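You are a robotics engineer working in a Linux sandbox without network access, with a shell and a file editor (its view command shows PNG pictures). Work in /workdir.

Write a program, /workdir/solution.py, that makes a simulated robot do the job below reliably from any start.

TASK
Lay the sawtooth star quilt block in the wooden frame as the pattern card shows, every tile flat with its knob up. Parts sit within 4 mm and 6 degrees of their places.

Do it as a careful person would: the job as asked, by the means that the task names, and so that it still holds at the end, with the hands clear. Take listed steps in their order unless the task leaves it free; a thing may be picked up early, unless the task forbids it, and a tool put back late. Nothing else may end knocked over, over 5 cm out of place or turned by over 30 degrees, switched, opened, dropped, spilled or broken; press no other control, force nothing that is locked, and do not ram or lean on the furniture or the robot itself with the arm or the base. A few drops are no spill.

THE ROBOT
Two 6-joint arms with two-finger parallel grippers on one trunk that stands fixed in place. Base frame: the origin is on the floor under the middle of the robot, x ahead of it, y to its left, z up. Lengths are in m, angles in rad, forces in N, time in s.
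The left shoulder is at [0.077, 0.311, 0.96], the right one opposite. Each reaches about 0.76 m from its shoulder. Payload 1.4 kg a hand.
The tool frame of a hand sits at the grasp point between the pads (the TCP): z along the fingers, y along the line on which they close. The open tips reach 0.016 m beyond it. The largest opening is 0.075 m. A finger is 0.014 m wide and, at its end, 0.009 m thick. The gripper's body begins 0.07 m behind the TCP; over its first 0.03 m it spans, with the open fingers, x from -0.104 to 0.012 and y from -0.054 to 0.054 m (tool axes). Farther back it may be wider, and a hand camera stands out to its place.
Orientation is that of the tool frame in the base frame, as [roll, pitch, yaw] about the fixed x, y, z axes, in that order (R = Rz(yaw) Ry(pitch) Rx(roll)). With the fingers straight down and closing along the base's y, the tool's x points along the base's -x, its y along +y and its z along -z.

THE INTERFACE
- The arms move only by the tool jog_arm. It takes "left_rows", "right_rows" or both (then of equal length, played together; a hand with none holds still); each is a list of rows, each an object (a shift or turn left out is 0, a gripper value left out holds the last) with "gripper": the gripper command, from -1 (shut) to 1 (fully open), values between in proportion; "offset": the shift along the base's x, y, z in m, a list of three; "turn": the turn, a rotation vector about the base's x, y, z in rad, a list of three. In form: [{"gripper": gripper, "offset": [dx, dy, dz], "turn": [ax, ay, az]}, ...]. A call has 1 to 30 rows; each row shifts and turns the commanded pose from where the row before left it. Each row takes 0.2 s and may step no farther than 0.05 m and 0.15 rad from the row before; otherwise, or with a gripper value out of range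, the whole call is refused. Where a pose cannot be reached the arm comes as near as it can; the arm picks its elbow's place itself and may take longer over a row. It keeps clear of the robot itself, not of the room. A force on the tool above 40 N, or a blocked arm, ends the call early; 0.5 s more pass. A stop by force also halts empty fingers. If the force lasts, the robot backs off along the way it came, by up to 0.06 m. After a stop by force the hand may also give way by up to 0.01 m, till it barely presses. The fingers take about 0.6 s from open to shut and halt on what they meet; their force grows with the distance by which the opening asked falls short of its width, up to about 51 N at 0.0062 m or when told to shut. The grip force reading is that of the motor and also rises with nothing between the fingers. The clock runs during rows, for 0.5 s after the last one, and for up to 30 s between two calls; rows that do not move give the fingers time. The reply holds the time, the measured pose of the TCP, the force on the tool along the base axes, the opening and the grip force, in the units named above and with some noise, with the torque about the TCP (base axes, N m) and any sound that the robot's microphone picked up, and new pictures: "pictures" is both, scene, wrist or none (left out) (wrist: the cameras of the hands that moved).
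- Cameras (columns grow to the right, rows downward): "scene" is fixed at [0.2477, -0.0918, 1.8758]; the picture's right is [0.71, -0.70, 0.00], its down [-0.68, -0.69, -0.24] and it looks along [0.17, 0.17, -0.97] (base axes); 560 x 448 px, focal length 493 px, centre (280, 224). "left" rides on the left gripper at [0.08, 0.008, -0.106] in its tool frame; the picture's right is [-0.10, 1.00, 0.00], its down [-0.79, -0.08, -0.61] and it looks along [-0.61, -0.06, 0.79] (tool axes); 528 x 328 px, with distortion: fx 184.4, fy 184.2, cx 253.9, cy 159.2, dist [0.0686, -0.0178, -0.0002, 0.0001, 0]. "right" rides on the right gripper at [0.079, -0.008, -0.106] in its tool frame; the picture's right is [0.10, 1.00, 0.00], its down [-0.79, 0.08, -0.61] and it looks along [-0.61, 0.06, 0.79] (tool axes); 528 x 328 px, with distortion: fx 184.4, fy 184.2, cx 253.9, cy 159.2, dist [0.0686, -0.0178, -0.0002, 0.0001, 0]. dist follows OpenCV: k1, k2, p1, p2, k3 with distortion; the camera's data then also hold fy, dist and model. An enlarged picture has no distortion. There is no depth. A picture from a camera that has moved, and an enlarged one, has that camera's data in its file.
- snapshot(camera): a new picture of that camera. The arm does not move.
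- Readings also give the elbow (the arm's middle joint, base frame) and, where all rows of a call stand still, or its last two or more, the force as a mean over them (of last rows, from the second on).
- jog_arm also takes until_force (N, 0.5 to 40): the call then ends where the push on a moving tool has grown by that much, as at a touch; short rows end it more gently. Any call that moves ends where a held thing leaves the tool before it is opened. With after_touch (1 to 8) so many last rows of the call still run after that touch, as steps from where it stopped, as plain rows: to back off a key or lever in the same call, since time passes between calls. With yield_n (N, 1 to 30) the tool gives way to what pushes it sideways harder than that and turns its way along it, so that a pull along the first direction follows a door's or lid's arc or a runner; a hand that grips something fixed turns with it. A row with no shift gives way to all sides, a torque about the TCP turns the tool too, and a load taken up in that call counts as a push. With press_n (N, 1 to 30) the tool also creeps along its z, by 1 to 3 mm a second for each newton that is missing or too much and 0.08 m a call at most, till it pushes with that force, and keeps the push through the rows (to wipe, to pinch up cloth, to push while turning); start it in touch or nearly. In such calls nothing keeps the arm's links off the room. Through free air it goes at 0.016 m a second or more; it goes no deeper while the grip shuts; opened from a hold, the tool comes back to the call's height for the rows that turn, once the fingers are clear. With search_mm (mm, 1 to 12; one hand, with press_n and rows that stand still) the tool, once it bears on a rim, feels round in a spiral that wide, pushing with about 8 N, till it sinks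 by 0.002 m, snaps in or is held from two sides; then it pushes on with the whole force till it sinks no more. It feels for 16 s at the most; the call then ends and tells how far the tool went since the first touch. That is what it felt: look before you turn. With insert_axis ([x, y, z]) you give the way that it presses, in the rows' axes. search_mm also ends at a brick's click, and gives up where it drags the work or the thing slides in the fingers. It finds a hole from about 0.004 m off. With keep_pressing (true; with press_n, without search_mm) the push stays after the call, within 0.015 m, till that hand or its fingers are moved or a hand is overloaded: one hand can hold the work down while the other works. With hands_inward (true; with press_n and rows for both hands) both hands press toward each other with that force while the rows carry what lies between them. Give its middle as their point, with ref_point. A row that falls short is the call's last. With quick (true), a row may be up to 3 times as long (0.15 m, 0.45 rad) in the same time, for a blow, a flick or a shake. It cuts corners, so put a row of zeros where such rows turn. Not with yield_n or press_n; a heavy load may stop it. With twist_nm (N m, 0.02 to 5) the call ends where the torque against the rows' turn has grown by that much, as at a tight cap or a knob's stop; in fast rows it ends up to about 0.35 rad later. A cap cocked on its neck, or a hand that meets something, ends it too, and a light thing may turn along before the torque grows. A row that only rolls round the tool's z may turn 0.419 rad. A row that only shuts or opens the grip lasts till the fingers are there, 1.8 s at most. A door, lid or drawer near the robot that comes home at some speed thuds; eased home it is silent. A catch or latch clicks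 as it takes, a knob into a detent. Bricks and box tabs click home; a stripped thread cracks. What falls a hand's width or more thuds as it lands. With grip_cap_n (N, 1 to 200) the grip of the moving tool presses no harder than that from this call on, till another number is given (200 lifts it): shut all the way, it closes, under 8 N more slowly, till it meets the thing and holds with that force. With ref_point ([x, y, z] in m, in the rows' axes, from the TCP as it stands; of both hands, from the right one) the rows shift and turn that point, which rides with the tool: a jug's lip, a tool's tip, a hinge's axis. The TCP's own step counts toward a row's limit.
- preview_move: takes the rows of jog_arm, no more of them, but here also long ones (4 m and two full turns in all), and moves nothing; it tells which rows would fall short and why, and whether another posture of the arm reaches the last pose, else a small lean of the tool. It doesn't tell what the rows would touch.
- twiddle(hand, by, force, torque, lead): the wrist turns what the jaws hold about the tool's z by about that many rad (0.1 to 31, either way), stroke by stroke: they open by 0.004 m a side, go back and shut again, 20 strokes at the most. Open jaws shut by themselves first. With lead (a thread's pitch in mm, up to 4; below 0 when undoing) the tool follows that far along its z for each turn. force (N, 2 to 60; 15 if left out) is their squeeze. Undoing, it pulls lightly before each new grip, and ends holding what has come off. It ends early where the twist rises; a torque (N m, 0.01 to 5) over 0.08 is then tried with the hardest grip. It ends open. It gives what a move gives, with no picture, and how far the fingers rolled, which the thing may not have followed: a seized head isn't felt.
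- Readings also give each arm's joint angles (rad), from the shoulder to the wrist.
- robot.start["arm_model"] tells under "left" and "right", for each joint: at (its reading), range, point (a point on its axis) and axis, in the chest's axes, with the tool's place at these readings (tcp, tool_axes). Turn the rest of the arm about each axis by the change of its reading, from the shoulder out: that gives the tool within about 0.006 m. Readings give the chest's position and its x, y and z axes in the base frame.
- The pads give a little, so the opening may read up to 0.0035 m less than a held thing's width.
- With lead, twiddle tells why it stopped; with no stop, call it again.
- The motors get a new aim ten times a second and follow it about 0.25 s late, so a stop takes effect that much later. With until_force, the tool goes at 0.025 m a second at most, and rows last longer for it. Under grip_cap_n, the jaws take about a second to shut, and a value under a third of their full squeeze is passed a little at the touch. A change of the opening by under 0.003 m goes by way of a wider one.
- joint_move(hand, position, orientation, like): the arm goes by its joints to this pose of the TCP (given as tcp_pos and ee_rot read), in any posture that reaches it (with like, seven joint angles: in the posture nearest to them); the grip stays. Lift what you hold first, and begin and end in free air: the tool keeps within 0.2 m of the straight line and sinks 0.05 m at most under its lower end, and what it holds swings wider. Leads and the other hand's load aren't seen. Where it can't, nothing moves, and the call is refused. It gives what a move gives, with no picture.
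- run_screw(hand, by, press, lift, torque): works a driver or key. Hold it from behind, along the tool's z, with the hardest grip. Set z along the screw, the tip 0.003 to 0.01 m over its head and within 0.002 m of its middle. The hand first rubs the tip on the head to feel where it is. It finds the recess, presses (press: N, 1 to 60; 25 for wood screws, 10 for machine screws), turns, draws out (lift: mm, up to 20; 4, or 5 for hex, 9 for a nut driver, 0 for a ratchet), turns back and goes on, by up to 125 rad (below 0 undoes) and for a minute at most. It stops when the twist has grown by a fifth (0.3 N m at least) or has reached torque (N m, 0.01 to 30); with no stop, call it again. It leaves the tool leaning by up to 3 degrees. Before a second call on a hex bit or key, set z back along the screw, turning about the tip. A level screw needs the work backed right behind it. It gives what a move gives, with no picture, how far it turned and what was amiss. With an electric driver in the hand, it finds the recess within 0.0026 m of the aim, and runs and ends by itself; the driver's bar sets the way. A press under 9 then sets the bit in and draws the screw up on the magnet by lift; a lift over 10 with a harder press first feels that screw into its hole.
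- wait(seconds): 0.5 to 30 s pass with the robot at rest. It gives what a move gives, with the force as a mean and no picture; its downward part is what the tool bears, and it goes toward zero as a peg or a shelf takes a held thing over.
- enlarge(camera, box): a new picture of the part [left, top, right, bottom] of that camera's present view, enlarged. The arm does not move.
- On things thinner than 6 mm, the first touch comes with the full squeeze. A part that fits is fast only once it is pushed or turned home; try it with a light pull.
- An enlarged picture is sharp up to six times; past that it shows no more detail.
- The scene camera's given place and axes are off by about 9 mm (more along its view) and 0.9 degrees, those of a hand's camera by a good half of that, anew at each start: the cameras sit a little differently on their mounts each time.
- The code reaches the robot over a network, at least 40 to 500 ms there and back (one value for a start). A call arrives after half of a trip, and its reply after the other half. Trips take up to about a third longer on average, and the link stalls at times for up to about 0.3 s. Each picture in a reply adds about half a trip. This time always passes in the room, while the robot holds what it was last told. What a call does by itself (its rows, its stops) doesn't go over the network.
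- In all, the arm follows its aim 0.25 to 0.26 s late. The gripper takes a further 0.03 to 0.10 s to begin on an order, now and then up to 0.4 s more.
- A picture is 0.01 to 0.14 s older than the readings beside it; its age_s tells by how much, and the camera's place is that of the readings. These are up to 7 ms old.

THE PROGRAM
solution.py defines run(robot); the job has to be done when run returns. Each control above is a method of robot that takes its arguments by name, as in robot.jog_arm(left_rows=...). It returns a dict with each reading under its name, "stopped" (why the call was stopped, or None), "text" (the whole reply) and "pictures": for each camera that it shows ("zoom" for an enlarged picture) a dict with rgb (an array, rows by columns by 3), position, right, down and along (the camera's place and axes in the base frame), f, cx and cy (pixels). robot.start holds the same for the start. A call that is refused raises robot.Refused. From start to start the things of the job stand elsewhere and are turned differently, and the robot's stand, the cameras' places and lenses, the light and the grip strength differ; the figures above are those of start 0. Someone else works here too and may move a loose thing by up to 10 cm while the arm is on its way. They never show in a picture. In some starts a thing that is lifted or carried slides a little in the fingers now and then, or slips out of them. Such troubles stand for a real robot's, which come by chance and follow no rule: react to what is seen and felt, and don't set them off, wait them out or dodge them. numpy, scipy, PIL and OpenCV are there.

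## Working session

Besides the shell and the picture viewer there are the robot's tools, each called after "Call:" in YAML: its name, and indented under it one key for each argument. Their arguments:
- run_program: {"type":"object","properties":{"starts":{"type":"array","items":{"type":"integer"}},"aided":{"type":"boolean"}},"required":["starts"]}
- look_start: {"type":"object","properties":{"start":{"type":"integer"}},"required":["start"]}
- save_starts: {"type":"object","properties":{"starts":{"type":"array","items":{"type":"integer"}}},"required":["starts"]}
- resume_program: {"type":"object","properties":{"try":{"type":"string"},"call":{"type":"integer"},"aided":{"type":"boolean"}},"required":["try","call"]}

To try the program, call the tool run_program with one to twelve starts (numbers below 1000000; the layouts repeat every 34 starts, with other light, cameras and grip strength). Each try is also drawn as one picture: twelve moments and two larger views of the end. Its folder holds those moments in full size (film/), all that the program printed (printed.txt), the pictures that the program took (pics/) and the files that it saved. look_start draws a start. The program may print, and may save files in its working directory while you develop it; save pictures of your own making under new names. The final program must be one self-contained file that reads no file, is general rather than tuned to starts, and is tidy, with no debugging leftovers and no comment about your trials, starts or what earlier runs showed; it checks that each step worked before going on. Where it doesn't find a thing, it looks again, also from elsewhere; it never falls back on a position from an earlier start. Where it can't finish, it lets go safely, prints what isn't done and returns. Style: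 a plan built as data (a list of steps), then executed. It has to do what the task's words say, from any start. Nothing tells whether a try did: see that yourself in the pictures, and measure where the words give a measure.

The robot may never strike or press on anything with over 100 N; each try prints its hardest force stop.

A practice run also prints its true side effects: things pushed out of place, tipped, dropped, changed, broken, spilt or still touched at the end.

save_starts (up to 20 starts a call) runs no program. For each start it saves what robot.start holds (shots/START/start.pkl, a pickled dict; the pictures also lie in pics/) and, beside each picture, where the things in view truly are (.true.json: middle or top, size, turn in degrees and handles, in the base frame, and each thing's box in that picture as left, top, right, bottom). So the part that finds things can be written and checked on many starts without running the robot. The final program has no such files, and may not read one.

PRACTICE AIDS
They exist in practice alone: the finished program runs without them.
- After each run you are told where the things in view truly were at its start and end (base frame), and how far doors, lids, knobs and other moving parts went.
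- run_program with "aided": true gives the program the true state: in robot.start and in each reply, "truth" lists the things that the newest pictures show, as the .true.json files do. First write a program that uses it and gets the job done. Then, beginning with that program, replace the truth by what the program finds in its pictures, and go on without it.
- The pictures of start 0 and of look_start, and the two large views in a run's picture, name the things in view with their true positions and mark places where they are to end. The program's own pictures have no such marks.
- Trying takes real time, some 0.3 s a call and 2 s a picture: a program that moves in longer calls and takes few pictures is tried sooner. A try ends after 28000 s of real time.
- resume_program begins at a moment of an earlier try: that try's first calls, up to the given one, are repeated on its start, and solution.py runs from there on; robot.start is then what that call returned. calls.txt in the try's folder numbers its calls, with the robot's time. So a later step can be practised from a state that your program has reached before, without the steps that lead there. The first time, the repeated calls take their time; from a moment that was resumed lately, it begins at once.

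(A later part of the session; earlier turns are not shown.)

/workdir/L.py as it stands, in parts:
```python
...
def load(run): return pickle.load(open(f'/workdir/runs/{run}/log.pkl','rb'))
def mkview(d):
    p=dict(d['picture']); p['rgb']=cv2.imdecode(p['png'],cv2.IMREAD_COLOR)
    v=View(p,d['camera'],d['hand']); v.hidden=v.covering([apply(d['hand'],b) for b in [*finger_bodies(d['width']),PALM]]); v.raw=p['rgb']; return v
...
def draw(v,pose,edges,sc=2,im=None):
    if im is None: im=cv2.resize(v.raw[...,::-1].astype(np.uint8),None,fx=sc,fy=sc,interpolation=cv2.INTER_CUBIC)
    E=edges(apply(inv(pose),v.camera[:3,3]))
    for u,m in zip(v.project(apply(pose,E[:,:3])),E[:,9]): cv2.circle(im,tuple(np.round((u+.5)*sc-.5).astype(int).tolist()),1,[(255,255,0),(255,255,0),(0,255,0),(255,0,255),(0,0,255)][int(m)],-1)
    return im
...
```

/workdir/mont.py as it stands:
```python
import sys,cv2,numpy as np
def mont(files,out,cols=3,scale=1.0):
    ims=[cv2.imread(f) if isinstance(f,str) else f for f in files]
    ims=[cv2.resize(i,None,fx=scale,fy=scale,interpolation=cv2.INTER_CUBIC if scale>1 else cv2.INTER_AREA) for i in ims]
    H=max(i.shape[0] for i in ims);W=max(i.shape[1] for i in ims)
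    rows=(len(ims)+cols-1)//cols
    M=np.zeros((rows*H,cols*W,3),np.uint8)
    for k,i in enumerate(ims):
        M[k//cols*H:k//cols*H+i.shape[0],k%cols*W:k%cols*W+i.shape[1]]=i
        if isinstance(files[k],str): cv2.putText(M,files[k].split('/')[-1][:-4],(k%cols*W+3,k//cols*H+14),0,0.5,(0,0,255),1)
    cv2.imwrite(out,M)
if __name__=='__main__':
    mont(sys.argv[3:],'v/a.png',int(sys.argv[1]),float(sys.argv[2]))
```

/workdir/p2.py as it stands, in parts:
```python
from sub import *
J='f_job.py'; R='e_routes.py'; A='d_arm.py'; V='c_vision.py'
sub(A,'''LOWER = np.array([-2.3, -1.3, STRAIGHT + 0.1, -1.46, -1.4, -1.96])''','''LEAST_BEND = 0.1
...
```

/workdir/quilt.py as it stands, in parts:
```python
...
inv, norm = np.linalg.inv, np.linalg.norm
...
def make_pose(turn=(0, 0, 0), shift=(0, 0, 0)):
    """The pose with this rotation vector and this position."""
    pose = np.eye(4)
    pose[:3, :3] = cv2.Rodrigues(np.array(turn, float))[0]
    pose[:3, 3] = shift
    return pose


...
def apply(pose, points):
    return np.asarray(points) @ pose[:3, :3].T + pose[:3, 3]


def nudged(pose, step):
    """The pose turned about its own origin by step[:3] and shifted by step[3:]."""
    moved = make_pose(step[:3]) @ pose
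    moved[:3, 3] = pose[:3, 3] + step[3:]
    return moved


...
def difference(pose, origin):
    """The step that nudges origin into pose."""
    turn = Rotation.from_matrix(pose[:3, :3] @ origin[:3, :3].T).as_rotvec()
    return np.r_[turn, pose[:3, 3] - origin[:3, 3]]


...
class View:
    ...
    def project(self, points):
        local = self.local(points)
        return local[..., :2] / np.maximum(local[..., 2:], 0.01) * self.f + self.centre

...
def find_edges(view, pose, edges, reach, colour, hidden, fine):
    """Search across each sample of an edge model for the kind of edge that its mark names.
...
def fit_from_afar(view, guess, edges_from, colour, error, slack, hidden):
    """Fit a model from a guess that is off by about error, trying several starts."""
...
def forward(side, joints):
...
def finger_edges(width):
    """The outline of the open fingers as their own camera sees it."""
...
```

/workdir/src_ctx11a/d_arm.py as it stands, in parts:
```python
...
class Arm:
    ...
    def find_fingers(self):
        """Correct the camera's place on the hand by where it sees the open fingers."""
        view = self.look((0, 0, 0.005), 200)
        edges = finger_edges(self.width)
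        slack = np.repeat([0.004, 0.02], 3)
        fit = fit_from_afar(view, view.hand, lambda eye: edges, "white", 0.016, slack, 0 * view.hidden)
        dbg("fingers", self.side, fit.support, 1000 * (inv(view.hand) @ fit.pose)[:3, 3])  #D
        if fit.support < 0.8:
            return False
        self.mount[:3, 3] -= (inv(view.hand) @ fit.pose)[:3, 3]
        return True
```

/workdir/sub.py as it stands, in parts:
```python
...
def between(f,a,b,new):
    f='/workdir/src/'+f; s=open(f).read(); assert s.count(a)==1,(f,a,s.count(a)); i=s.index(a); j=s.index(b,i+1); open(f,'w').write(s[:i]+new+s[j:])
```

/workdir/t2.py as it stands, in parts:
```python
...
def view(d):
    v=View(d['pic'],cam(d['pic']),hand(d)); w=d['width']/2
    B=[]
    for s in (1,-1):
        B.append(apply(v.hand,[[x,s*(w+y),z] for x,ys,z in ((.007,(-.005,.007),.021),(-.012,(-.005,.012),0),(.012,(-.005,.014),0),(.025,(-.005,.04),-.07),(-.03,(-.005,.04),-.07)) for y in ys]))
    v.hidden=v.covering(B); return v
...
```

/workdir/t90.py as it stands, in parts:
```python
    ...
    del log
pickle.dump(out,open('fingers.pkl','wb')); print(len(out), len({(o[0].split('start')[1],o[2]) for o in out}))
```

```bash
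cd /workdir && cat > t91.py <<'E'
"""finger fit residuals"""
from L import *
D=pickle.load(open('fingers.pkl','rb'))
R=[];ims=[]
for run,i,side,sup,d in D:
    v=mkview(d); E=finger_edges(d['width']); slack=np.repeat([0.004,0.02],3)
    fits=[fit_from_afar(v,nudged(v.hand,np.r_[0,0,0,v.camera[:3,2]*dz]),lambda eye:E,'white',0.016,slack,0*v.hidden) for dz in (0,-0.012,0.012,-0.024,0.024)]
    f=max(fits,key=lambda f:f.support)
    pts,n,t,found=find_edges(v,f.pose,E,3,'white',0*v.hidden,True)
    e=((t-v.project(apply(f.pose,pts)))*n).sum(1); e[~found]=np.nan
    if len(e)==len(E): R.append(e)
    off=(inv(v.hand)@f.pose)
    print(run,i,side,sup,np.round([g.support for g in fits],2),np.round(1000*off[:3,3],1),np.round(1000*Rotation.from_matrix(off[:3,:3]).as_rotvec(),1),len(e),d['width']) if sup<0.81 else 0
    if run=='029_start55' and i in(2,0): ims.append(draw(v,f.pose,lambda eye:E,2))
R=np.array(R); print(R.shape); print(np.round(np.nanmedian(R,0),1)); print(np.round((abs(R)<0.8).mean(0),1))
mont(ims,'v/a.png',2,0.8)
E
OMP_NUM_THREADS=1 python3 t91.py
```

```text
017_start16 0 left 0.787 [0.77 0.77 0.77 0.4  0.39] [ 0.8 -3.5 -5. ] [ 4.3  1.7 -5. ] 108 0.0751
017_start16 1 left 0.63 [0.63 0.63 0.61 0.62 0.24] [ 0.8 -3.5 -5. ] [ 4.3  1.  -5.7] 108 0.0751
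017_start5 0 left 0.769 [0.77 0.46 0.77 0.46 0.77] [-7.8  1.   5.7] [ 1.1  0.9 -3.6] 108 0.0748
017_start5 1 left 0.648 [0.65 0.63 0.65 0.63 0.65] [-7.9  0.9  5.8] [ 1.6  1.5 -3.2] 108 0.0748
019_start5 0 left 0.769 [0.76 0.77 0.77 0.46 0.77] [-7.8  1.   5.7] [ 1.4  0.8 -3.6] 108 0.0748
019_start5 1 left 0.648 [0.66 0.66 0.66 0.66 0.66] [-7.9  0.9  5.8] [ 1.6  1.  -3.3] 108 0.0748
022_start13 5 right 0.806 [0.81 0.81 0.37 0.81 0.33] [ 2.2 -4.7 -8.1] [ 1.   2.  -0.7] 108 0.075
023_start13 0 left 0.796 [0.8  0.8  0.8  0.8  0.36] [-0.6  1.8  3.4] [-1.4  1.5  1.4] 108 0.0751
023_start13 6 right 0.796 [0.81 0.81 0.44 0.81 0.32] [ 2.2 -4.7 -8.1] [ 1.   1.9 -0.9] 108 0.075
023_start24 0 left 0.806 [0.81 0.81 0.81 0.81 0.37] [-4.1 -2.2 -2.2] [-2.3  0.7 -1.4] 108 0.0749
024_start10 0 left 0.796 [0.8  0.8  0.8  0.8  0.37] [-2.8 -4.6 -1.4] [-2.6  0.1  3. ] 108 0.075
024_start10 1 left 0.722 [0.73 0.73 0.73 0.25 0.38] [-2.8 -4.6 -1.4] [-2.9 -0.2  2.1] 108 0.075
024_start13 5 right 0.806 [0.81 0.81 0.45 0.81 0.33] [ 2.2 -4.7 -8.1] [ 1.   2.  -1.1] 108 0.075
024_start6 0 left 0.806 [0.81 0.81 0.8  0.39 0.4 ] [-2.6  0.2 -1.7] [-2.4 -0.4  3.5] 108 0.0748
024_start8 0 left 0.787 [0.79 0.79 0.79 0.79 0.79] [ 0.4  7.4 -1.6] [ 2.1  2.3 -2.4] 108 0.0749
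025_start17 0 left 0.806 [0.81 0.81 0.81 0.27 0.81] [-3.8  3.4  3. ] [-6.5 -0.1  4.1] 108 0.0751
027_start35 0 left 0.806 [0.81 0.81 0.81 0.37 0.37] [ 2.3  0.3 -3.3] [-0.4  0.2 -1.3] 108 0.0751
027_start36 0 left 0.806 [0.81 0.81 0.81 0.25 0.81] [-4.  -1.2  3. ] [ 0.3  1.6 -2.3] 108 0.0748
027_start36 5 right 0.806 [0.81 0.81 0.47 0.81 0.31] [ 7.9 -1.7 -9.3] [-0.1  2.1 -0.8] 108 0.075
027_start45 0 left 0.787 [0.79 0.79 0.79 0.79 0.48] [-3.4 -5.5 -3.3] [ 8.1  0.5 -5.7] 108 0.0749
029_start49 5 right 0.806 [0.81 0.41 0.81 0.32 0.81] [-0.7  2.1  6.2] [1.3 2.3 1.3] 108 0.0752
029_start50 0 left 0.759 [0.76 0.76 0.37 0.76 0.29] [ 4.6 -2.3 -8.7] [-3.9  1.5  3.6] 108 0.075
029_start50 1 left 0.713 [0.7  0.7  0.26 0.71 0.2 ] [ 4.6 -2.3 -8.7] [-3.2  0.9  3.5] 108 0.075
029_start53 0 left 0.796 [0.8  0.81 0.8  0.38 0.35] [1.9 2.2 7.2] [-5.3  0.   3.3] 108 0.0749
029_start55 0 left 0.343 [0.34 0.89 0.29 0.89 0.26] [ 10.1   2.6 -19. ] [-4.4  0.7  1.8] 108 0.0751
029_start55 1 left 0.296 [0.31 0.85 0.35 0.86 0.35] [ 10.1   2.6 -19. ] [-4.4  1.   2. ] 108 0.0751
029_start55 2 left 0.787 [0.79 0.8  0.33 0.79 0.31] [ 10.1   2.6 -19. ] [-3.6  1.9  2.2] 108 0.0751
029_start55 3 left 0.38 [0.4  0.9  0.39 0.9  0.33] [ 10.1   2.6 -19. ] [-4.7  0.7  1.8] 108 0.0751
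029_start55 4 left 0.389 [0.36 0.88 0.37 0.88 0.2 ] [ 10.1   2.6 -19. ] [-4.5  0.   2.4] 108 0.0751
029_start55 5 left 0.352 [0.35 0.87 0.28 0.87 0.28] [ 10.1   2.6 -19. ] [-4.5  0.9  1.7] 108 0.0751
029_start55 6 left 0.454 [0.86 0.86 0.36 0.86 0.34] [ 10.1   2.6 -19. ] [-4.5  0.8  2.2] 108 0.0751
029_start55 7 left 0.796 [0.8  0.81 0.32 0.8  0.32] [ 10.1   2.6 -19. ] [-3.6  1.8  2.2] 108 0.0751
029_start55 8 left 0.324 [0.32 0.89 0.32 0.89 0.32] [ 10.1   2.6 -19. ] [-4.7  0.8  1.8] 108 0.0751
029_start55 9 left 0.37 [0.37 0.85 0.3  0.85 0.29] [ 10.1   2.6 -19. ] [-4.5 -0.   2.6] 108 0.0751
029_start55 10 left 0.352 [0.33 0.85 0.28 0.87 0.27] [ 10.1   2.6 -19. ] [-4.4  0.8  1.8] 108 0.0751
029_start55 11 left 0.324 [0.33 0.87 0.34 0.86 0.31] [ 10.1   2.6 -19. ] [-4.4  1.   2.1] 108 0.0751
029_start55 12 left 0.796 [0.32 0.8  0.31 0.8  0.31] [ 10.1   2.6 -19. ] [-3.6  1.8  2.2] 108 0.0751
029_start55 13 left 0.398 [0.38 0.9  0.37 0.9  0.35] [ 10.1   2.6 -19. ] [-4.8  1.1  1.5] 108 0.0751
029_start55 14 left 0.37 [0.36 0.89 0.36 0.89 0.21] [ 10.1   2.6 -19. ] [-4.4 -0.2  2.8] 108 0.0751
(129, 108)
[ 0.4  0.1  0.  -0.  -0.1 -0.2 -0.4 -0.5 -0.5 -0.5 -0.4 -0.3 -0.1 -0.   0.1  0.3  0.3  0.4  0.6  0.7  0.4  0.1  0.  -0.   0.  -0.  -0.  -0.  -0.   0.1  1.3  0.8 -0.2 -0.1 -0.  -0.1 -0.1 -0.  -0.
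 -0.  -0.  -0.   0.  -0.   0.   0.   0.   0.   0.   0.   0.   0.1  0.1  0.  -0.  -0.1 -0.2 -0.3 -0.4 -0.4 -0.5 -0.6 -0.6 -0.6 -0.5 -0.3 -0.2 -0.1  0.   0.1  0.2  0.4  0.5  0.7  0.4  0.1  0.  -0.
 -0.  -0.   0.   0.   0.   0.1  1.4  0.9 -0.1 -0.  -0.1 -0.1 -0.1 -0.1 -0.  -0.1 -0.1 -0.1 -0.  -0.1 -0.  -0.  -0.  -0.  -0.  -0.  -0.   0.   0.   0. ]
[0.7 0.8 0.9 0.9 0.8 0.9 0.8 0.7 0.7 0.8 0.9 0.9 0.9 1.  1.  1.  0.9 0.9 0.8 0.6 0.9 0.9 0.9 0.9 0.9 1.  1.  1.  1.  1.  0.1 0.5 0.9 1.  0.9 0.9 1.  1.  0.9 0.9 0.9 0.9 0.9 0.9 1.  0.9 0.9 0.9 0.9
 0.9 0.9 0.9 0.9 0.9 0.8 0.7 0.8 0.8 0.8 0.8 0.7 0.6 0.6 0.6 0.8 0.9 0.9 0.9 0.9 0.9 0.8 0.7 0.7 0.6 0.9 0.9 0.9 0.9 0.9 0.9 0.9 0.9 0.9 0.9 0.1 0.4 0.9 0.9 0.9 0.9 0.9 1.  1.  0.9 1.  0.9 1.  0.9
 0.9 1.  0.9 0.9 0.9 0.9 0.9 0.9 0.9 0.9]
```

```bash
cd /workdir && python3 - <<'E'
from sub import *
between('d_arm.py','        edges = finger_edges(self.width)\n        slack','        self.mount[:3, 3] -= (inv','''        edges, slack = finger_edges(self.width), np.repeat([0.004, 0.02], 3)
        guesses = [make_pose(shift=view.camera[:3, 2] * depth) @ view.hand for depth in np.linspace(-0.024, 0.024, 5)]
        fits = [fit_from_afar(view, guess, lambda eye: edges, "white", 0.016, slack, 0 * view.hidden)
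                for guess in guesses]
        fit = max(fits, key=lambda fit: fit.support * fit.samples)
        dbg("fingers", self.side, fit.support, 1000 * (inv(view.hand) @ fit.pose)[:3, 3])  #D
        if fit.support * fit.samples < 0.6 * len(edges):
            return False
''')
E
tail -18 src/d_arm.py; cat src/e_routes.py
```

```text
                raise Trouble(f"the {self.tile.colour} tile has slid in the fingers")
            self.grip = nudged(self.grip, slip * [0.5, 0.5, 0.5, 0, 0.5, 0])

    def find_fingers(self):
        """Correct the camera's place on the hand by where it sees the open fingers."""
        view = self.look((0, 0, 0.005), 200)
        edges, slack = finger_edges(self.width), np.repeat([0.004, 0.02], 3)
        guesses = [make_pose(shift=view.camera[:3, 2] * depth) @ view.hand for depth in np.linspace(-0.024, 0.024, 5)]
        fits = [fit_from_afar(view, guess, lambda eye: edges, "white", 0.016, slack, 0 * view.hidden)
                for guess in guesses]
        fit = max(fits, key=lambda fit: fit.support * fit.samples)
        dbg("fingers", self.side, fit.support, 1000 * (inv(view.hand) @ fit.pose)[:3, 3])  #D
        if fit.support * fit.samples < 0.6 * len(edges):
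            return False
        self.mount[:3, 3] -= (inv(view.hand) @ fit.pose)[:3, 3]
        return True


# ---------------------------------------------------------------- choosing grasps and routes

HEADINGS = np.arange(24) * np.pi / 12
LEANS = np.radians([-20, -10, 0, 6, 12, 18, 24, 30, 35, 40, 44, 47])
HOVER = 0.03            # of a hand over its place at a tile
OPENING = 0.03          # of the fingers about a knob
PAD = make_pose(shift=(0, 0, 0.009))    # where the fingers hold a knob, in the tool frame
RELAY_COST = 2.5        # of setting a tile down on its way, to take it anew
FAR = 0.62              # from the nearer arm's root
EASY_GRASP, HARDEST_GRASP = 2.8, 5.5    # a tile that costs more to grasp is first drawn in, or swept aside

# Shoves: the way of the shut fingertips from the foot of a tile's knob, outward, to the left and up.
# A draw is short, so that a tile which catches on something is not tipped over.
DRAW, SWEEP_LEFT, SWEEP_RIGHT = 0, 1, -1
SWEEPS = (SWEEP_LEFT, SWEEP_RIGHT)
STROKES = {DRAW: np.array([(0.011, 0, 0.02), (0.011, 0, 0.012), (-0.005, 0, 0.012)]),
           **{way: np.array([(0.007, -0.023, 0.005), (0.007, -0.009, 0.005), (-0.007, 0.026, 0.005)]) * (1, way, 1)
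              for way in SWEEPS}}
# Their variants: to which side the hand is rolled, how it slants, a shift of the stroke, and a cost.
VARIANTS = {DRAW: [(side, 0, (-short, 0, short / 4), 500 * short) for short in (0, 0.004, 0.009) for side in (1, -1)],
            **{way: [(way, 0.3, (0, 0, 0), -0.8), (way, 0.15, (0, 0, 0), -0.4), (way, 0, (0, 0, 0), 0),
                     (way, 0, (-0.003, 0, 0.004), 2)] for way in SWEEPS}}
DRAW_PRESS = 0.008      # so much lower the fingers aim while they rest on the knob
SHOVE_LEANS = np.radians([25, 35, 40, 45, 48, 51, 54, 56, 58, 60, 62, 64, 66])


def grasp_pose(heading, lean):
    """The hand's pose in a tile's axes: the pads on the knob, the tips just over the tile."""
    tips = (FINGER[0][0] - PAD[2, 3]) * np.cos(lean) + FINGER_NEAR * abs(np.sin(lean))
    return hand_pose((0, 0, TILE_THICK + 0.0025 + tips), heading, lean) @ inv(PAD)


def pinches(kind):
    """The hand's poses in a tile's axes with the pads on its two faces, the tips just short of the knob."""
    corners, _, outs = tile_sides(kind)
    poses = [hand_pose(UP * TILE_THICK / 2, heading, np.pi / 2)
             @ make_pose((0, 0, roll), -UP * (FINGER[0][0] + KNOB_RADIUS + 0.003))
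             for heading in HEADINGS for roll in (np.pi / 2, -np.pi / 2)]
    return np.array([pose for pose in poses if ((apply(pose, PAD[:3, 3]) - corners) * outs).sum(1).max() < 0])


def aslant(kind, grip):
    """The pose in which a pinched tile stands on its far edge, so that it falls flat when let go."""
    pose = make_pose(np.cross(UP, grip[2, :3]) * 0.7)
    return raised(pose, 0.003 - apply(pose, tile_body(kind))[:, 2].min())


def run_up(hand):
    """The pose from which a hand slides in to this one: higher, and the farther back the more it leans."""
    return make_pose(shift=UP * HOVER - hand[:3, 2] * [0.02, 0.02, 0]) @ hand


def squeezed(grip):
    """A tile's pose in the tool frame once the pads have centred its knob and set it straight between them."""
    middle = make_pose(shift=UP * (TILE_THICK + KNOB_TOP) / 2)
    knob = grip @ middle
    return nudged(knob, np.r_[np.cross(knob[:3, 2], (0, -knob[1, 2], 0)), 0, -knob[1, 3], 0]) @ inv(middle)


def shoves(arm, pose, way):
    """The hand's poses in shoves of a tile, by the point of the stroke, the variant and the lean.

    The hand is rolled on its side, where it reaches farther."""
    x, y, _ = pose[:3, 3] - ROOTS[arm.side]
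    return np.array([[[flat_pose(apply(pose, UP * TILE_THICK), np.arctan2(y, x) + side * slant)
                       @ hand_pose(point + shift, 0, lean) @ make_pose((0, 0, side * np.pi / 2), -UP * FINGER[0][0])
                       for lean in SHOVE_LEANS] for side, slant, shift, _ in VARIANTS[way]] for point in STROKES[way]])


GRASPS = np.array([[grasp_pose(heading, lean) for lean in LEANS] for heading in HEADINGS])
FRONT = PALM[4:] * [1, 0.88, 1]      # the palm is narrower while the fingers are not wide open
BULK = np.vstack([CAMERA, *np.linspace(FRONT, np.roll(FRONT, 1, 0), 3, endpoint=False)])
TIPS = np.array([(x, sign * (OPENING / 2 + thick / 2), z) for z, far, thick in FINGER[:2]
                 for x in (far, FINGER_NEAR) for sign in (1, -1)])


@dataclass
class Room:
    """What a hand has to keep clear of."""
    frame: np.ndarray
    card: np.ndarray
    tiles: list         # their poses
    spoiled: list       # the arms and poses with which something has failed

    def clearance(self, points):
        """How far the points stay off the board, the frame, the tiles and the card."""
        x, y, z = np.moveaxis(apply(inv(self.frame), points), -1, 0)
        clear = np.minimum(z, np.maximum(np.maximum(abs(x), abs(y)) - FRAME_OUTER, z - FRAME_TOP))
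        for pose in self.tiles:
            off = points - pose[:3, 3]
            clear = np.minimum(clear, np.maximum(norm(off[..., :2], axis=-1) - 0.025, off[..., 2] - KNOB_TOP))
        if self.card is not None:
            x, y, z = np.moveaxis(apply(inv(self.card), points), -1, 0)
            clear = np.minimum(clear, np.max([abs(y) - 1.4 * CARD_BLOCK, x - 0.8 * CARD_BLOCK, z], 0))
        return clear

    def cost(self, arm, hands, fineness=4):
        """How awkward each of these poses is for an arm; infinite if it cannot take it."""
        joints = arm.calibration.joints(arm.side, hands)
        easy = np.clip(joints, LOWER + [0.3, 0.2, 0, 0.3, 0.3, 0.3], UPPER - 0.3)
        cost = 6 * ((joints - easy) ** 2).sum(-1) + joints[..., 4:] ** 2 @ [0.6, 0.06] + 3 * (1 + hands[..., 2, 2])
        idle = arm.calibration.idle_bend(arm.side, joints)
        bend = np.sqrt(np.maximum((joints[..., ELBOW] - STRAIGHT) ** 2 - idle ** 2, 0))
        cost += fineness * np.maximum(WELL_BENT - STRAIGHT - bend, 0) ** 2
        cost[((joints < LOWER) | (joints > UPPER)).any(-1) | (bend < LEAST_BEND)] = np.inf
        reached = np.isfinite(cost)
        hands = hands[reached]
        axes, places = np.swapaxes(hands[:, :3, :3], 1, 2), hands[:, None, :3, 3]
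        clear = np.minimum(self.clearance(BULK @ axes + places).min(-1), off_stand(hands))
        crowding = np.where(clear > 0.002, 2 * np.maximum(1 - clear / 0.03, 0) ** 2, np.inf)
        for pose in self.tiles:
            off = TIPS @ axes + places - apply(pose, UP * KNOB_TOP)
            crowding += 2 * ((norm(off[..., :2], axis=-1) < KNOB_RADIUS + 0.006) & (off[..., 2] < 0.003)).any(-1)
        for other, pose in self.spoiled:
            if other is arm:
                crowding += 1.5 * np.exp(-norm((hands - pose) * [2, 2, 2, 25], axis=(1, 2)) ** 2)
        cost[reached] += crowding
        return cost

    def slot_cost(self, arm, hands):
        """The same at a slot, where the hand has to be set finely, and has a poor view if it leans far."""
        return self.cost(arm, hands, 12) + 14 * np.maximum(hands[..., 2, 2] + np.cos(0.61), 0) / np.sin(0.61)

    def grasp_cost(self, arms, pose):
        return min(self.cost(arm, pose @ GRASPS).min() for arm in arms)

    def shove_cost(self, arm, pose, way):
        """The same for the shoves of a tile, with a cost for each other tile that they would push."""
        hands = shoves(arm, pose, way)
        start, end = hands[[0, -1]][..., :3, 3]
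        pushed = sum(norm(end + 0.3 * (end - start) - other[:3, 3], axis=-1) < 0.04 for other in self.tiles)
        return self.cost(arm, hands).max(0) + 1.5 * pushed + np.array([[extra] for *_, extra in VARIANTS[way]])

    def shove_costs(self, arms, pose, way):
        """The least cost of such a shove by each arm."""
        return {arm: self.shove_cost(arm, pose, way).min() for arm in arms}

    def sweep_side(self, arms, pose):
        """To which side a tile has the shortest way to a place where it can be grasped."""
        def remoteness(shift):
            moved = make_pose(shift=(0, shift, 0)) @ pose
            return min(self.grasp_cost(arms, moved), 100 * reach_to(moved[:3, 3])) + 8 * abs(shift)

        return SWEEP_LEFT if min(np.arange(-0.275, 0.3, 0.05), key=remoteness) > 0 else SWEEP_RIGHT


class Routes:
    """The least costs of getting a tile into a slot.

    It goes in from the first of the spots, the frame's plate; the others serve on the way there,
    and for a tile that is not due yet."""

    def __init__(self, arms, room, slot, spots, due, plate_free):
        self.room, self.due = room, due
        self.goals = room.frame @ np.array(slot.turns())
        self.rests = np.array([[flat_pose(place, yaw) for yaw in HEADINGS] for place, _ in spots])
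        self.inserting = {arm: room.slot_cost(arm, self.goals[:, None, None] @ GRASPS).min(0) for arm in arms}
        turned = (np.arange(len(HEADINGS))[:, None] + np.arange(len(HEADINGS))) % len(HEADINGS)
        # Costs by spot, the tile's yaw, the grasp's heading and its lean.
        at_spots = {arm: room.cost(arm, self.rests[:, :1, None] @ GRASPS)[:, turned] for arm in arms}
        relays = RELAY_COST + np.array([[extra] for _, extra in spots])

        def lying(onward):
            """By spot and yaw, the cost from there on."""
            return np.minimum(relays + np.min([(at_spots[arm] + onward[arm]).min((2, 3)) for arm in arms], 0), 100)

        def carrying():
            """By arm and grasp, the cost of setting the tile down and from there on."""
            return {arm: (at_spots[arm] + self.lying[..., None, None]).min((0, 1)) for arm in arms}

        self.lying, straight_in = np.full(self.rests.shape[:2], 100.0), lying(self.inserting)[0]
        for _ in range(3):
            self.lying = lying(carrying())
            self.lying[0] = np.minimum(self.lying[0], straight_in)
        if not due:
            self.lying[0] = 1000
            self.lying[0] = lying(carrying())[0] if plate_free else 1000
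        self.carrying = carrying()

    def onward(self, arm, from_plate):
        """The cost of the rest of the way, by the grasp with which an arm takes the tile."""
        return np.minimum(self.carrying[arm], self.inserting[arm] if from_plate and self.due else np.inf)

    def destination(self, arm, exact):
        """Where the arm best puts the tile that it holds, and whether that is the slot."""
        inserting = self.room.slot_cost(arm, self.goals @ inv(arm.grip)) + (0 if exact and self.due else np.inf)
        resting = self.room.cost(arm, self.rests @ inv(arm.grip)) + self.lying
        costs = np.r_[inserting, resting.ravel()]
        if not np.isfinite(costs.min()):
            raise Trouble("there is nowhere to put the tile")
        best = costs.argmin()
        return [*self.goals, *self.rests.reshape(-1, 4, 4)][best], best < len(self.goals)
```

```bash
cd /workdir && grep -nE "shove |SHOVED|STOP|TROUBLE|stroke" runs/029_start94/dbg.txt | cut -c1-200 | head -70
```

```text
29:  94.0 v31 shove yellow [ 741.4  -407.56  745.65] {} 0 right 2.339
33: 106.3 v33 stroke off [ 1.46 -0.94  4.57] 0.922
34: 107.8 v33 stroke off [ 4.81 -0.88 10.81] 0.916
35: 109.2 v33 stroke off [ 9.74 -0.88 12.54] 1.068
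37: 110.9 v34 SHOVED r 0 682.535 670.287 [ -2.82  -3.72  -2.64 -12.02   2.37   1.07]
48: 129.6 v37 shove yellow [ 749.04 -122.59  738.69] {} 0 right 2.527
51: 137.1 v38 stroke off [ 0.93 -0.64  3.57] 0.857
52: 138.5 v38 stroke off [ 4.91  0.02 12.03] 0.823
53: 140.0 v38 stroke off [ 7.61  1.43 14.12] 1.008
55: 141.6 v39 SHOVED r 0 708.701 693.789 [ -0.08  -2.11  19.69 -15.47   0.46   1.5 ]
56: 141.6 v39 shove yellow [ 733.42 -133.14  739.83] {} 0 right 2.177
59: 146.4 v40 stroke off [ 1.06 -0.13  3.75] 0.968
60: 147.9 v40 stroke off [ 4.74  0.95 11.78] 0.951
61: 149.3 v40 stroke off [ 8.91 -1.93 13.62] 1.101
63: 151.0 v41 SHOVED r 0 694.101 681.415 [  -1.1     0.7  -124.5   -11.66   -5.69    1.11]
64: 151.0 v41 shove yellow [ 722.03 -138.6   739.35] {} 0 right 1.763
67: 161.9 v42 stroke off [ 2.83 -1.14  4.02] 0.925
68: 163.4 v42 stroke off [ 4.51 -0.73 11.7 ] 0.928
69: 164.8 v42 stroke off [11.47 -1.66 14.44] 1.074
71: 166.5 v43 SHOVED r 0 681.149 673.665 [   3.23    3.25 -243.28   -6.92   -3.24    1.37]
72: 166.5 v43 shove yellow [ 714.86 -141.94  740.18] {} 0 right 1.524
75: 171.4 v44 stroke off [1.05 0.67 4.96] 1.027
76: 172.8 v44 stroke off [ 4.35 -0.26 11.4 ] 1.017
77: 174.3 v44 stroke off [12.46  1.45 18.66] 1.158
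79: 175.9 v45 SHOVED r 0 673.221 674.254 [  0.96  -0.98 -40.2    0.98   0.33   1.31]
92: 203.8 v49 shove green [ 777.72 -263.38  738.21] {} 0 right 2.926
95: 211.8 v50 stroke off [ 0.48 -2.05  3.97] 0.795
96: 213.3 v50 stroke off [ 5.09 -0.81 12.55] 0.746
97: 214.7 v50 stroke off [ 7.28  0.46 14.74] 0.959
99: 216.3 v51 SHOVED r 0 717.916 703.160 [  2.11  -0.66   7.82 -14.92   2.94   1.26]
100: 216.3 v51 shove green [ 762.19 -262.99  739.89] {} 0 right 2.108
103: 221.1 v52 stroke off [1.99 0.53 4.5 ] 0.913
104: 222.6 v52 stroke off [ 5.1   1.1  12.42] 0.892
105: 224.0 v52 stroke off [ 8.25  0.8  14.8 ] 1.057
107: 225.7 v53 SHOVED r 0 703.294 689.745 [ -5.42   1.49  -3.45 -13.56  -0.14   1.09]
108: 225.7 v53 shove green [ 748.78 -263.49  739.74] {} 0 right 1.793
111: 230.7 v54 stroke off [-0.23  0.55  1.84] 0.940
112: 232.1 v54 stroke off [ 3.99  0.68 12.41] 0.926
113: 233.5 v54 stroke off [ 9.62 -1.25 14.65] 1.075
115: 235.2 v55 SHOVED r 0 689.768 678.511 [ -1.74  -2.31  -2.34 -11.17  -1.97   1.24]
116: 235.2 v55 shove green [ 737.59 -264.73  739.59] {} 0 right 1.663
119: 240.0 v56 stroke off [-0.08  0.76  2.76] 0.978
120: 241.4 v56 stroke off [ 3.54 -0.94 12.46] 0.974
121: 242.9 v56 stroke off [10.29 -1.03 14.52] 1.106
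123: 244.6 v57 SHOVED r 0 678.316 668.263 [ -1.19  -0.45  10.13 -10.12   1.06   1.05]
124: 244.6 v57 shove blue [738.92  57.73 738.4 ] {} 0 left 9.817
127: 260.6 v58 STOP left stopped in row 5 (left hand): the arm was blocked; the commanded pose is now the measured one [] [-0.24  1.69  0.47  0.04 -0.14 -1.45]
128: 260.6 v58 TROUBLE the left arm was stopped: stopped in row 5 (left hand): the arm was blocked; the commanded pose is now the measured one
129: 260.6 v58 shove blue [741.73  62.57 737.17] {} 0 left 10.194
131: 264.9 v59 TROUBLE the left arm cannot get at the blue tile
132: 264.9 v59 shove blue [759.92  53.04 766.44] {} 1 left inf
134: 264.9 v59 shove blue [759.92  53.04 766.44] {} 1 left inf
135: 264.9 v59 shove blue [759.92  53.04 766.44] {} -1 left inf
137: 271.1 v60 shove blue [743.08  58.21 739.74] {} 0 left 10.528
140: 279.4 v61 STOP left stopped in row 5 (left hand): the arm was blocked; the commanded pose is now the measured one [] [-0.25  1.7   0.46  0.05 -0.14 -1.45]
141: 279.4 v61 TROUBLE the left arm was stopped: stopped in row 5 (left hand): the arm was blocked; the commanded pose is now the measured one
142: 279.4 v61 shove blue [740.06  55.99 737.43] {} 0 left 10.284
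144: 283.5 v62 TROUBLE the left arm cannot get at the blue tile
145: 283.5 v62 shove blue [768.17  49.7  780.4 ] {} 1 left inf
147: 283.5 v62 shove blue [768.17  49.7  780.4 ] {} 1 left inf
148: 283.5 v62 shove blue [768.17  49.7  780.4 ] {} -1 left inf
150: 289.6 v63 shove blue [750.97  55.77 739.89] {} 1 left inf
152: 289.6 v63 shove blue [750.97  55.77 739.89] {} 1 left inf
153: 289.6 v63 shove blue [750.97  55.77 739.89] {} -1 left inf
287: 452.1 v102 TROUBLE the green tile has slid in the fingers
929:1219.2 v293 shove blue [750.97  55.77 739.89] {} 1 left inf
931:1219.2 v293 shove blue [750.97  55.77 739.89] {} 1 left inf
932:1219.2 v293 shove blue [750.97  55.77 739.89] {} -1 left inf
934:1232.9 v294 shove blue [737.01  56.91 735.81] {} 0 left 10.577
937:1240.8 v295 STOP left stopped in row 5 (left hand): the arm was blocked; the commanded pose is now the measured one [] [-0.25  1.7   0.41  0.11 -0.14 -1.45]
```

```bash
cd /workdir && python3 L.py 029_start94 3 1 57 58 59 60 62 63; sed -n 124,127p runs/029_start94/dbg.txt | cut -c1-200; python3 - <<'E'
import json,glob
for f in glob.glob('shots/26/**/*scene*.true.json',recursive=True):
    d=json.load(open(f))
    for t in (d if isinstance(d,list) else d.get('things',d)):
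        print({k:t[k] for k in t if k not in('box',)} if isinstance(t,dict) else (t,d[t]))
E
```

```text
 244.6 v57 shove blue [738.92  57.73 738.4 ] {} 0 left 9.817
 258.2 v58 tile blue 0.825 184 [ 5.94  2.16  3.03  2.81  4.84 -1.22]
 258.2 v58 grasp left 10.218 65.984 [-0.24  1.6   0.53 -0.03 -0.14 -1.45]
 260.6 v58 STOP left stopped in row 5 (left hand): the arm was blocked; the commanded pose is now the measured one [] [-0.24  1.69  0.47  0.04 -0.14 -1.45]
{'name': 'quilt block frame', 'centre': [0.52, -0.09, 0.755], 'size': [0.216, 0.216, 0.015], 'yaw': -90.0, 'tilt': 0, 'foot_top_z': [0.748, 0.763]}
{'name': 'square tile', 'centre': [0.371, -0.138, 0.758], 'size': [0.044, 0.044, 0.024], 'yaw': 82.0, 'tilt': 16, 'foot_top_z': [0.74, 0.776]}
{'name': 'square tile', 'centre': [0.774, -0.264, 0.752], 'size': [0.044, 0.044, 0.024], 'yaw': 87.0, 'tilt': 0, 'foot_top_z': [0.74, 0.764]}
{'name': 'square tile', 'centre': [0.557, 0.247, 0.76], 'size': [0.044, 0.044, 0.024], 'yaw': 134.0, 'tilt': 0, 'foot_top_z': [0.748, 0.772]}
{'name': 'square tile', 'centre': [0.547, -0.285, 0.76], 'size': [0.044, 0.044, 0.024], 'yaw': 5.0, 'tilt': 0, 'foot_top_z': [0.748, 0.772]}
{'name': 'large triangle tile', 'centre': [0.54, 0.095, 0.76], 'size': [0.088, 0.044, 0.024], 'yaw': 164.0, 'tilt': 0, 'foot_top_z': [0.748, 0.772]}
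{'name': 'large triangle tile', 'centre': [0.381, -0.418, 0.761], 'size': [0.088, 0.044, 0.024], 'yaw': -63.0, 'tilt': 14, 'foot_top_z': [0.74, 0.782]}
{'name': 'large triangle tile', 'centre': [0.735, 0.051, 0.752], 'size': [0.088, 0.044, 0.024], 'yaw': 130.0, 'tilt': 0, 'foot_top_z': [0.74, 0.764]}
{'name': 'large triangle tile', 'centre': [0.651, -0.365, 0.76], 'size': [0.088, 0.044, 0.024], 'yaw': 94.0, 'tilt': 0, 'foot_top_z': [0.748, 0.772]}
{'name': 'small triangle tile', 'centre': [0.353, 0.172, 0.751], 'size': [0.044, 0.044, 0.024], 'yaw': -151.0, 'tilt': 20, 'foot_top_z': [0.729, 0.773]}
{'name': 'small triangle tile', 'centre': [0.751, -0.12, 0.752], 'size': [0.044, 0.044, 0.024], 'yaw': 110.0, 'tilt': 0, 'foot_top_z': [0.74, 0.764]}
{'name': 'small triangle tile', 'centre': [0.668, -0.155, 0.76], 'size': [0.044, 0.044, 0.024], 'yaw': 162.0, 'tilt': 0, 'foot_top_z': [0.748, 0.772]}
{'name': 'small triangle tile', 'centre': [0.739, -0.425, 0.752], 'size': [0.044, 0.044, 0.024], 'yaw': 6.0, 'tilt': 0, 'foot_top_z': [0.74, 0.764]}
{'name': 'small triangle tile', 'centre': [0.536, -0.449, 0.757], 'size': [0.044, 0.044, 0.024], 'yaw': -22.0, 'tilt': 11, 'foot_top_z': [0.74, 0.774]}
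{'name': 'small triangle tile', 'centre': [0.369, 0.013, 0.758], 'size': [0.044, 0.044, 0.024], 'yaw': -173.0, 'tilt': 18, 'foot_top_z': [0.74, 0.776]}
{'name': 'small triangle tile', 'centre': [0.474, -0.285, 0.76], 'size': [0.044, 0.044, 0.024], 'yaw': 72.0, 'tilt': 0, 'foot_top_z': [0.748, 0.772]}
```

View /workdir/v/a.png

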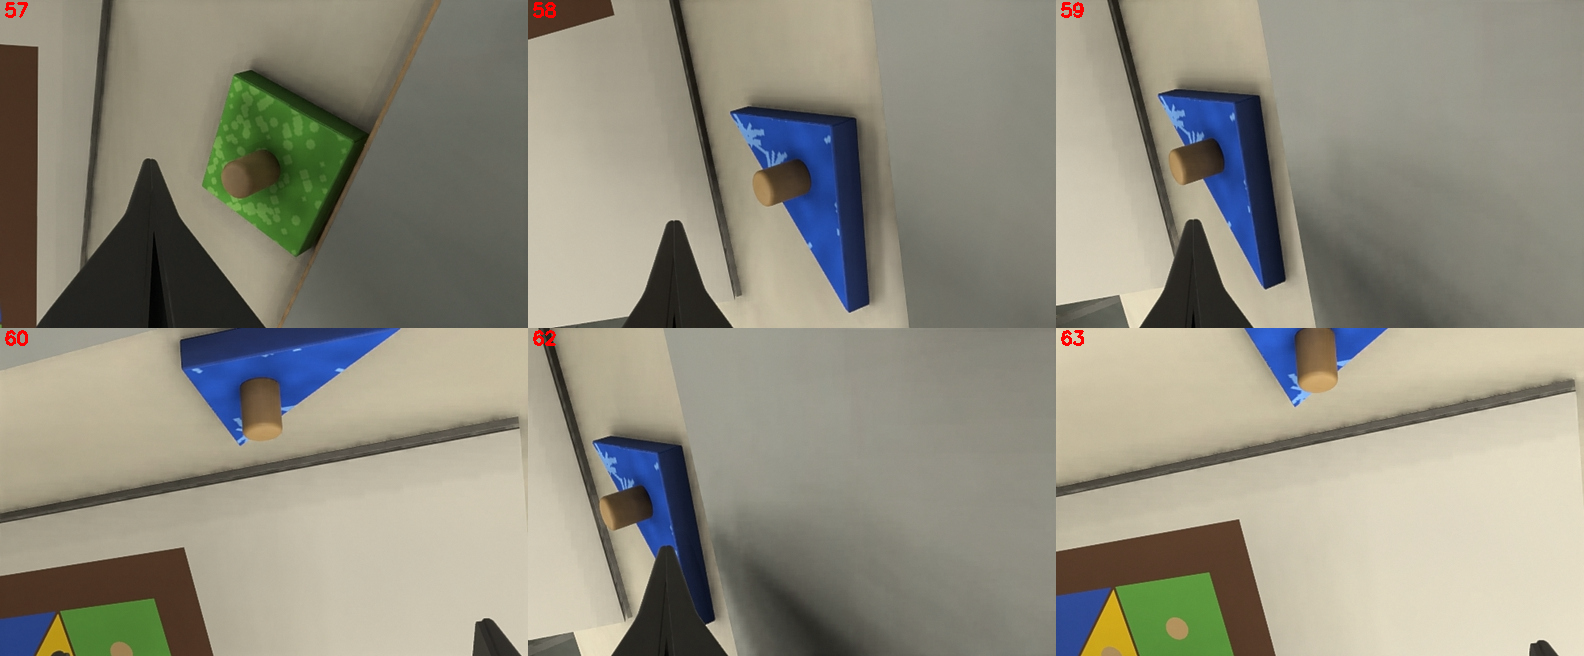

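```bash
cd /workdir && cat t82.py | head -30; cat > t92.py <<'E'
from L import *
np.set_printoptions(precision=3)
log=load('029_start94')
for i,m in enumerate(log['moves']):
    if m['stopped']:
        print(i,m['side'],'start',m['start'],'goal',m['goal'],'q',m['q'],'aim',m['aim'], 1000*difference(forward('left',m['q']),forward('left',m['goal']))[3:])
E
python3 t92.py | head -8; grep -n "jog_arm" runs/029_start94/calls.txt | awk -F: '$1>0' | awk '{print}' | grep -E " 2(5[6-9]|6[0-2])\.[0-9]" | cut -c1-300 | head
```

```text
from plan_sim import *
import pickle
from scipy.optimize import least_squares
np.set_printoptions(precision=2,suppress=True,linewidth=200)
def rebuild(job,log,t0,t1):
    for side in ROOTS:
        V=[d for d in log['views'] if d['side']==side and t0<d['time']<t1]
        if not V: continue
        part=Calibration.PARTS[side]; sp=Calibration.ARM_SPREAD
        def res(x):
            st=job.calibration.state.copy(); st[part]=x*sp
            return np.r_[np.concatenate([difference(job.calibration.hand(side,d['q'],st),d['hand'])/np.repeat([.003,.001],3) for d in V]),x*.5]
        job.calibration.state[part]=least_squares(res,np.zeros(24)).x*sp
        fr=V[-1]['frame']
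    job.calibration.state[48:]=(*fr[:3,3],yaw_of(fr))
if __name__=='__main__':
    log=pickle.load(open('runs/025_start26/log.pkl','rb'))
    job=Sim(Rb(0)); job.log=[]; rebuild(job,log,60,300)
    print(1000*job.calibration.state[:24]); print(1000*job.calibration.state[24:])
    room=job.room_with([])
    for back in range(0,30,3):
        p=np.array([.738,.056,.740]); u=(p-ROOTS['left'])*[1,1,0]; u/=norm(u)
        pose=flat_pose(p-u*back/1000,2.26)
        out=[]
        for way in (DRAW,1,-1):
            c=room.shove_cost(job.arms[0],pose,way); v,l=np.unravel_index(c.argmin(),c.shape); out.append('%d: %.1f v%d %.0f'%(way,c.min(),v,np.degrees(SHOVE_LEANS[l])))
        print(back,out)
    print('grasp costs')
    for x in (.66,.68,.70,.72):
        print(x,' '.join('%5.1f'%min(99,room.grasp_cost(job.arms,flat_pose((x,y,.74),2.26))) for y in np.arange(-.25,.36,.05)))
82 left start [-0.246  1.343  0.945 -0.182 -0.14  -1.44 ] goal [-0.239  1.603  0.527 -0.027 -0.139 -1.452] q [-0.238  1.689  0.47   0.043 -0.14  -1.449] aim [-0.229  1.629  0.506 -0.006 -0.135 -1.468] [-16.498   4.668 -48.259]
86 left start [-0.247  1.365  0.874 -0.147 -0.133 -1.439] goal [-0.248  1.61   0.512 -0.019 -0.14  -1.452] q [-0.247  1.698  0.46   0.05  -0.141 -1.452] aim [-0.251  1.636  0.491  0.002 -0.157 -1.468] [-18.156   5.139 -51.975]
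292 left start [-0.245  1.361  0.902 -0.161 -0.137 -1.439] goal [-0.247  1.619  0.462  0.053 -0.139 -1.45 ] q [-0.246  1.703  0.413  0.107 -0.142 -1.451] aim [-0.255  1.645  0.441  0.074 -0.154 -1.466] [-16.051   4.402 -46.673]
296 left start [-0.245  1.359  0.9   -0.159 -0.136 -1.437] goal [-0.247  1.606  0.524 -0.031 -0.141 -1.453] q [-0.245  1.692  0.463  0.048 -0.14  -1.451] aim [-0.251  1.632  0.503 -0.01  -0.158 -1.469] [-16.767   5.265 -48.829]
300 left start [-0.239  1.369  0.864 -0.154 -0.139 -1.454] goal [-0.24   1.615  0.506 -0.022 -0.14  -1.453] q [-0.239  1.704  0.444  0.056 -0.141 -1.453] aim [-0.24   1.641  0.485 -0.001 -0.145 -1.449] [-17.613   4.412 -50.029]
305 left start [-0.245  1.36   0.912 -0.164 -0.136 -1.439] goal [-0.248  1.637  0.426  0.071 -0.139 -1.45 ] q [-0.246  1.736  0.345  0.149 -0.138 -1.456] aim [-0.257  1.663  0.405  0.092 -0.156 -1.466] [-16.175   5.78  -48.318]
306 left start [-0.246  1.736  0.345  0.149 -0.138 -1.456] goal [-0.244  1.373  0.857 -0.096 -0.142 -1.448] q [-0.246  1.33   0.907 -0.171 -0.14  -1.455] aim [-0.247  1.399  0.836 -0.117 -0.138 -1.45 ] [ 4.973 -1.88  23.093]
308 left start [-0.246  1.365  0.867 -0.117 -0.141 -1.449] goal [-0.243  1.621  0.492 -0.014 -0.14  -1.453] q [-0.243  1.694  0.437  0.059 -0.14  -1.454] aim [-0.236  1.647  0.471  0.007 -0.135 -1.469] [-14.318   3.92  -40.826]
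184:184 257.3 s jog_arm
187:187 260.6 s jog_arm
```

```bash
cd /workdir && cat e9.txt | head -60; sed -n 180,190p runs/029_start94/calls.txt | cut -c1-200
```

```text
def run(robot):
    job = Job(robot)
    left = job.arms[0]
    for step in [*[(job.park, arm) for arm in job.arms], (job.calibrate, left), (job.read_card,)]:
        carry_out(*step)
    dbg("state", job.calibration.state[:24] * 1000)
    arm = job.look_over((0.66, 0.05, 0.745), 0.2, [left])
    job.scan(arm)
    tile = min((t for t in job.tiles if t.colour == "red"), key=lambda t: norm(t.pose[:2, 3] - [0.735, 0.046]))
    def show(tag):
        r = job.link.readings
        view = left.look_at(apply(tile.pose, UP * TILE_THICK), 0.2)
        fit = spot_tile(view, "red", tile.pose[:3, 3], 0.05, False)
        dbg(tag, "q", left.joints[1:4], "read", np.array(r["left_joint angles"])[[1, 3, 4]], "F", np.array(r["left_ft_force"]), "tcp", 1000 * left.hand[:3, 3], "sup %.2f" % fit.support, 1000 * difference(fit.pose, tile.pose))
    x, y, _ = tile.pose[:3, 3] - ROOTS["left"]
    heading = np.arctan2(y, x)
    out = np.array([np.cos(heading), np.sin(heading), 0])
    base = flat_pose(tile.pose[:3, 3]) @ grasp_pose(heading, np.radians(47))
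    job.go(left, make_pose(shift=UP * 0.04 - out * 0.06) @ base, OPENING)
    job.sight_tile(left, tile, 0.015)
    base = flat_pose(tile.pose[:3, 3]) @ grasp_pose(heading, np.radians(47))
    try:
        for back in (0.06, 0.04, 0.03, 0.02, 0.01, 0.0, 0.03, 0.06):
            left.slide(make_pose(shift=UP * 0.04 - out * back) @ base); show("air %.0f" % (1000 * back))
        for back in (0.05, 0.04, 0.03, 0.02, 0.06):
            left.slide(make_pose(shift=UP * 0.012 - out * back) @ base); show("low %.0f" % (1000 * back))
    finally:
        save()
    job.park(left)
180 244.6 s jog_arm
181 244.7 s enlarge
182 251.2 s jog_arm
183 252.1 s joint_move
184 257.3 s jog_arm
185 258.2 s joint_move
186 258.3 s enlarge
187 260.6 s jog_arm
188 261.8 s joint_move
189 264.1 s jog_arm
190 264.9 s joint_move
```

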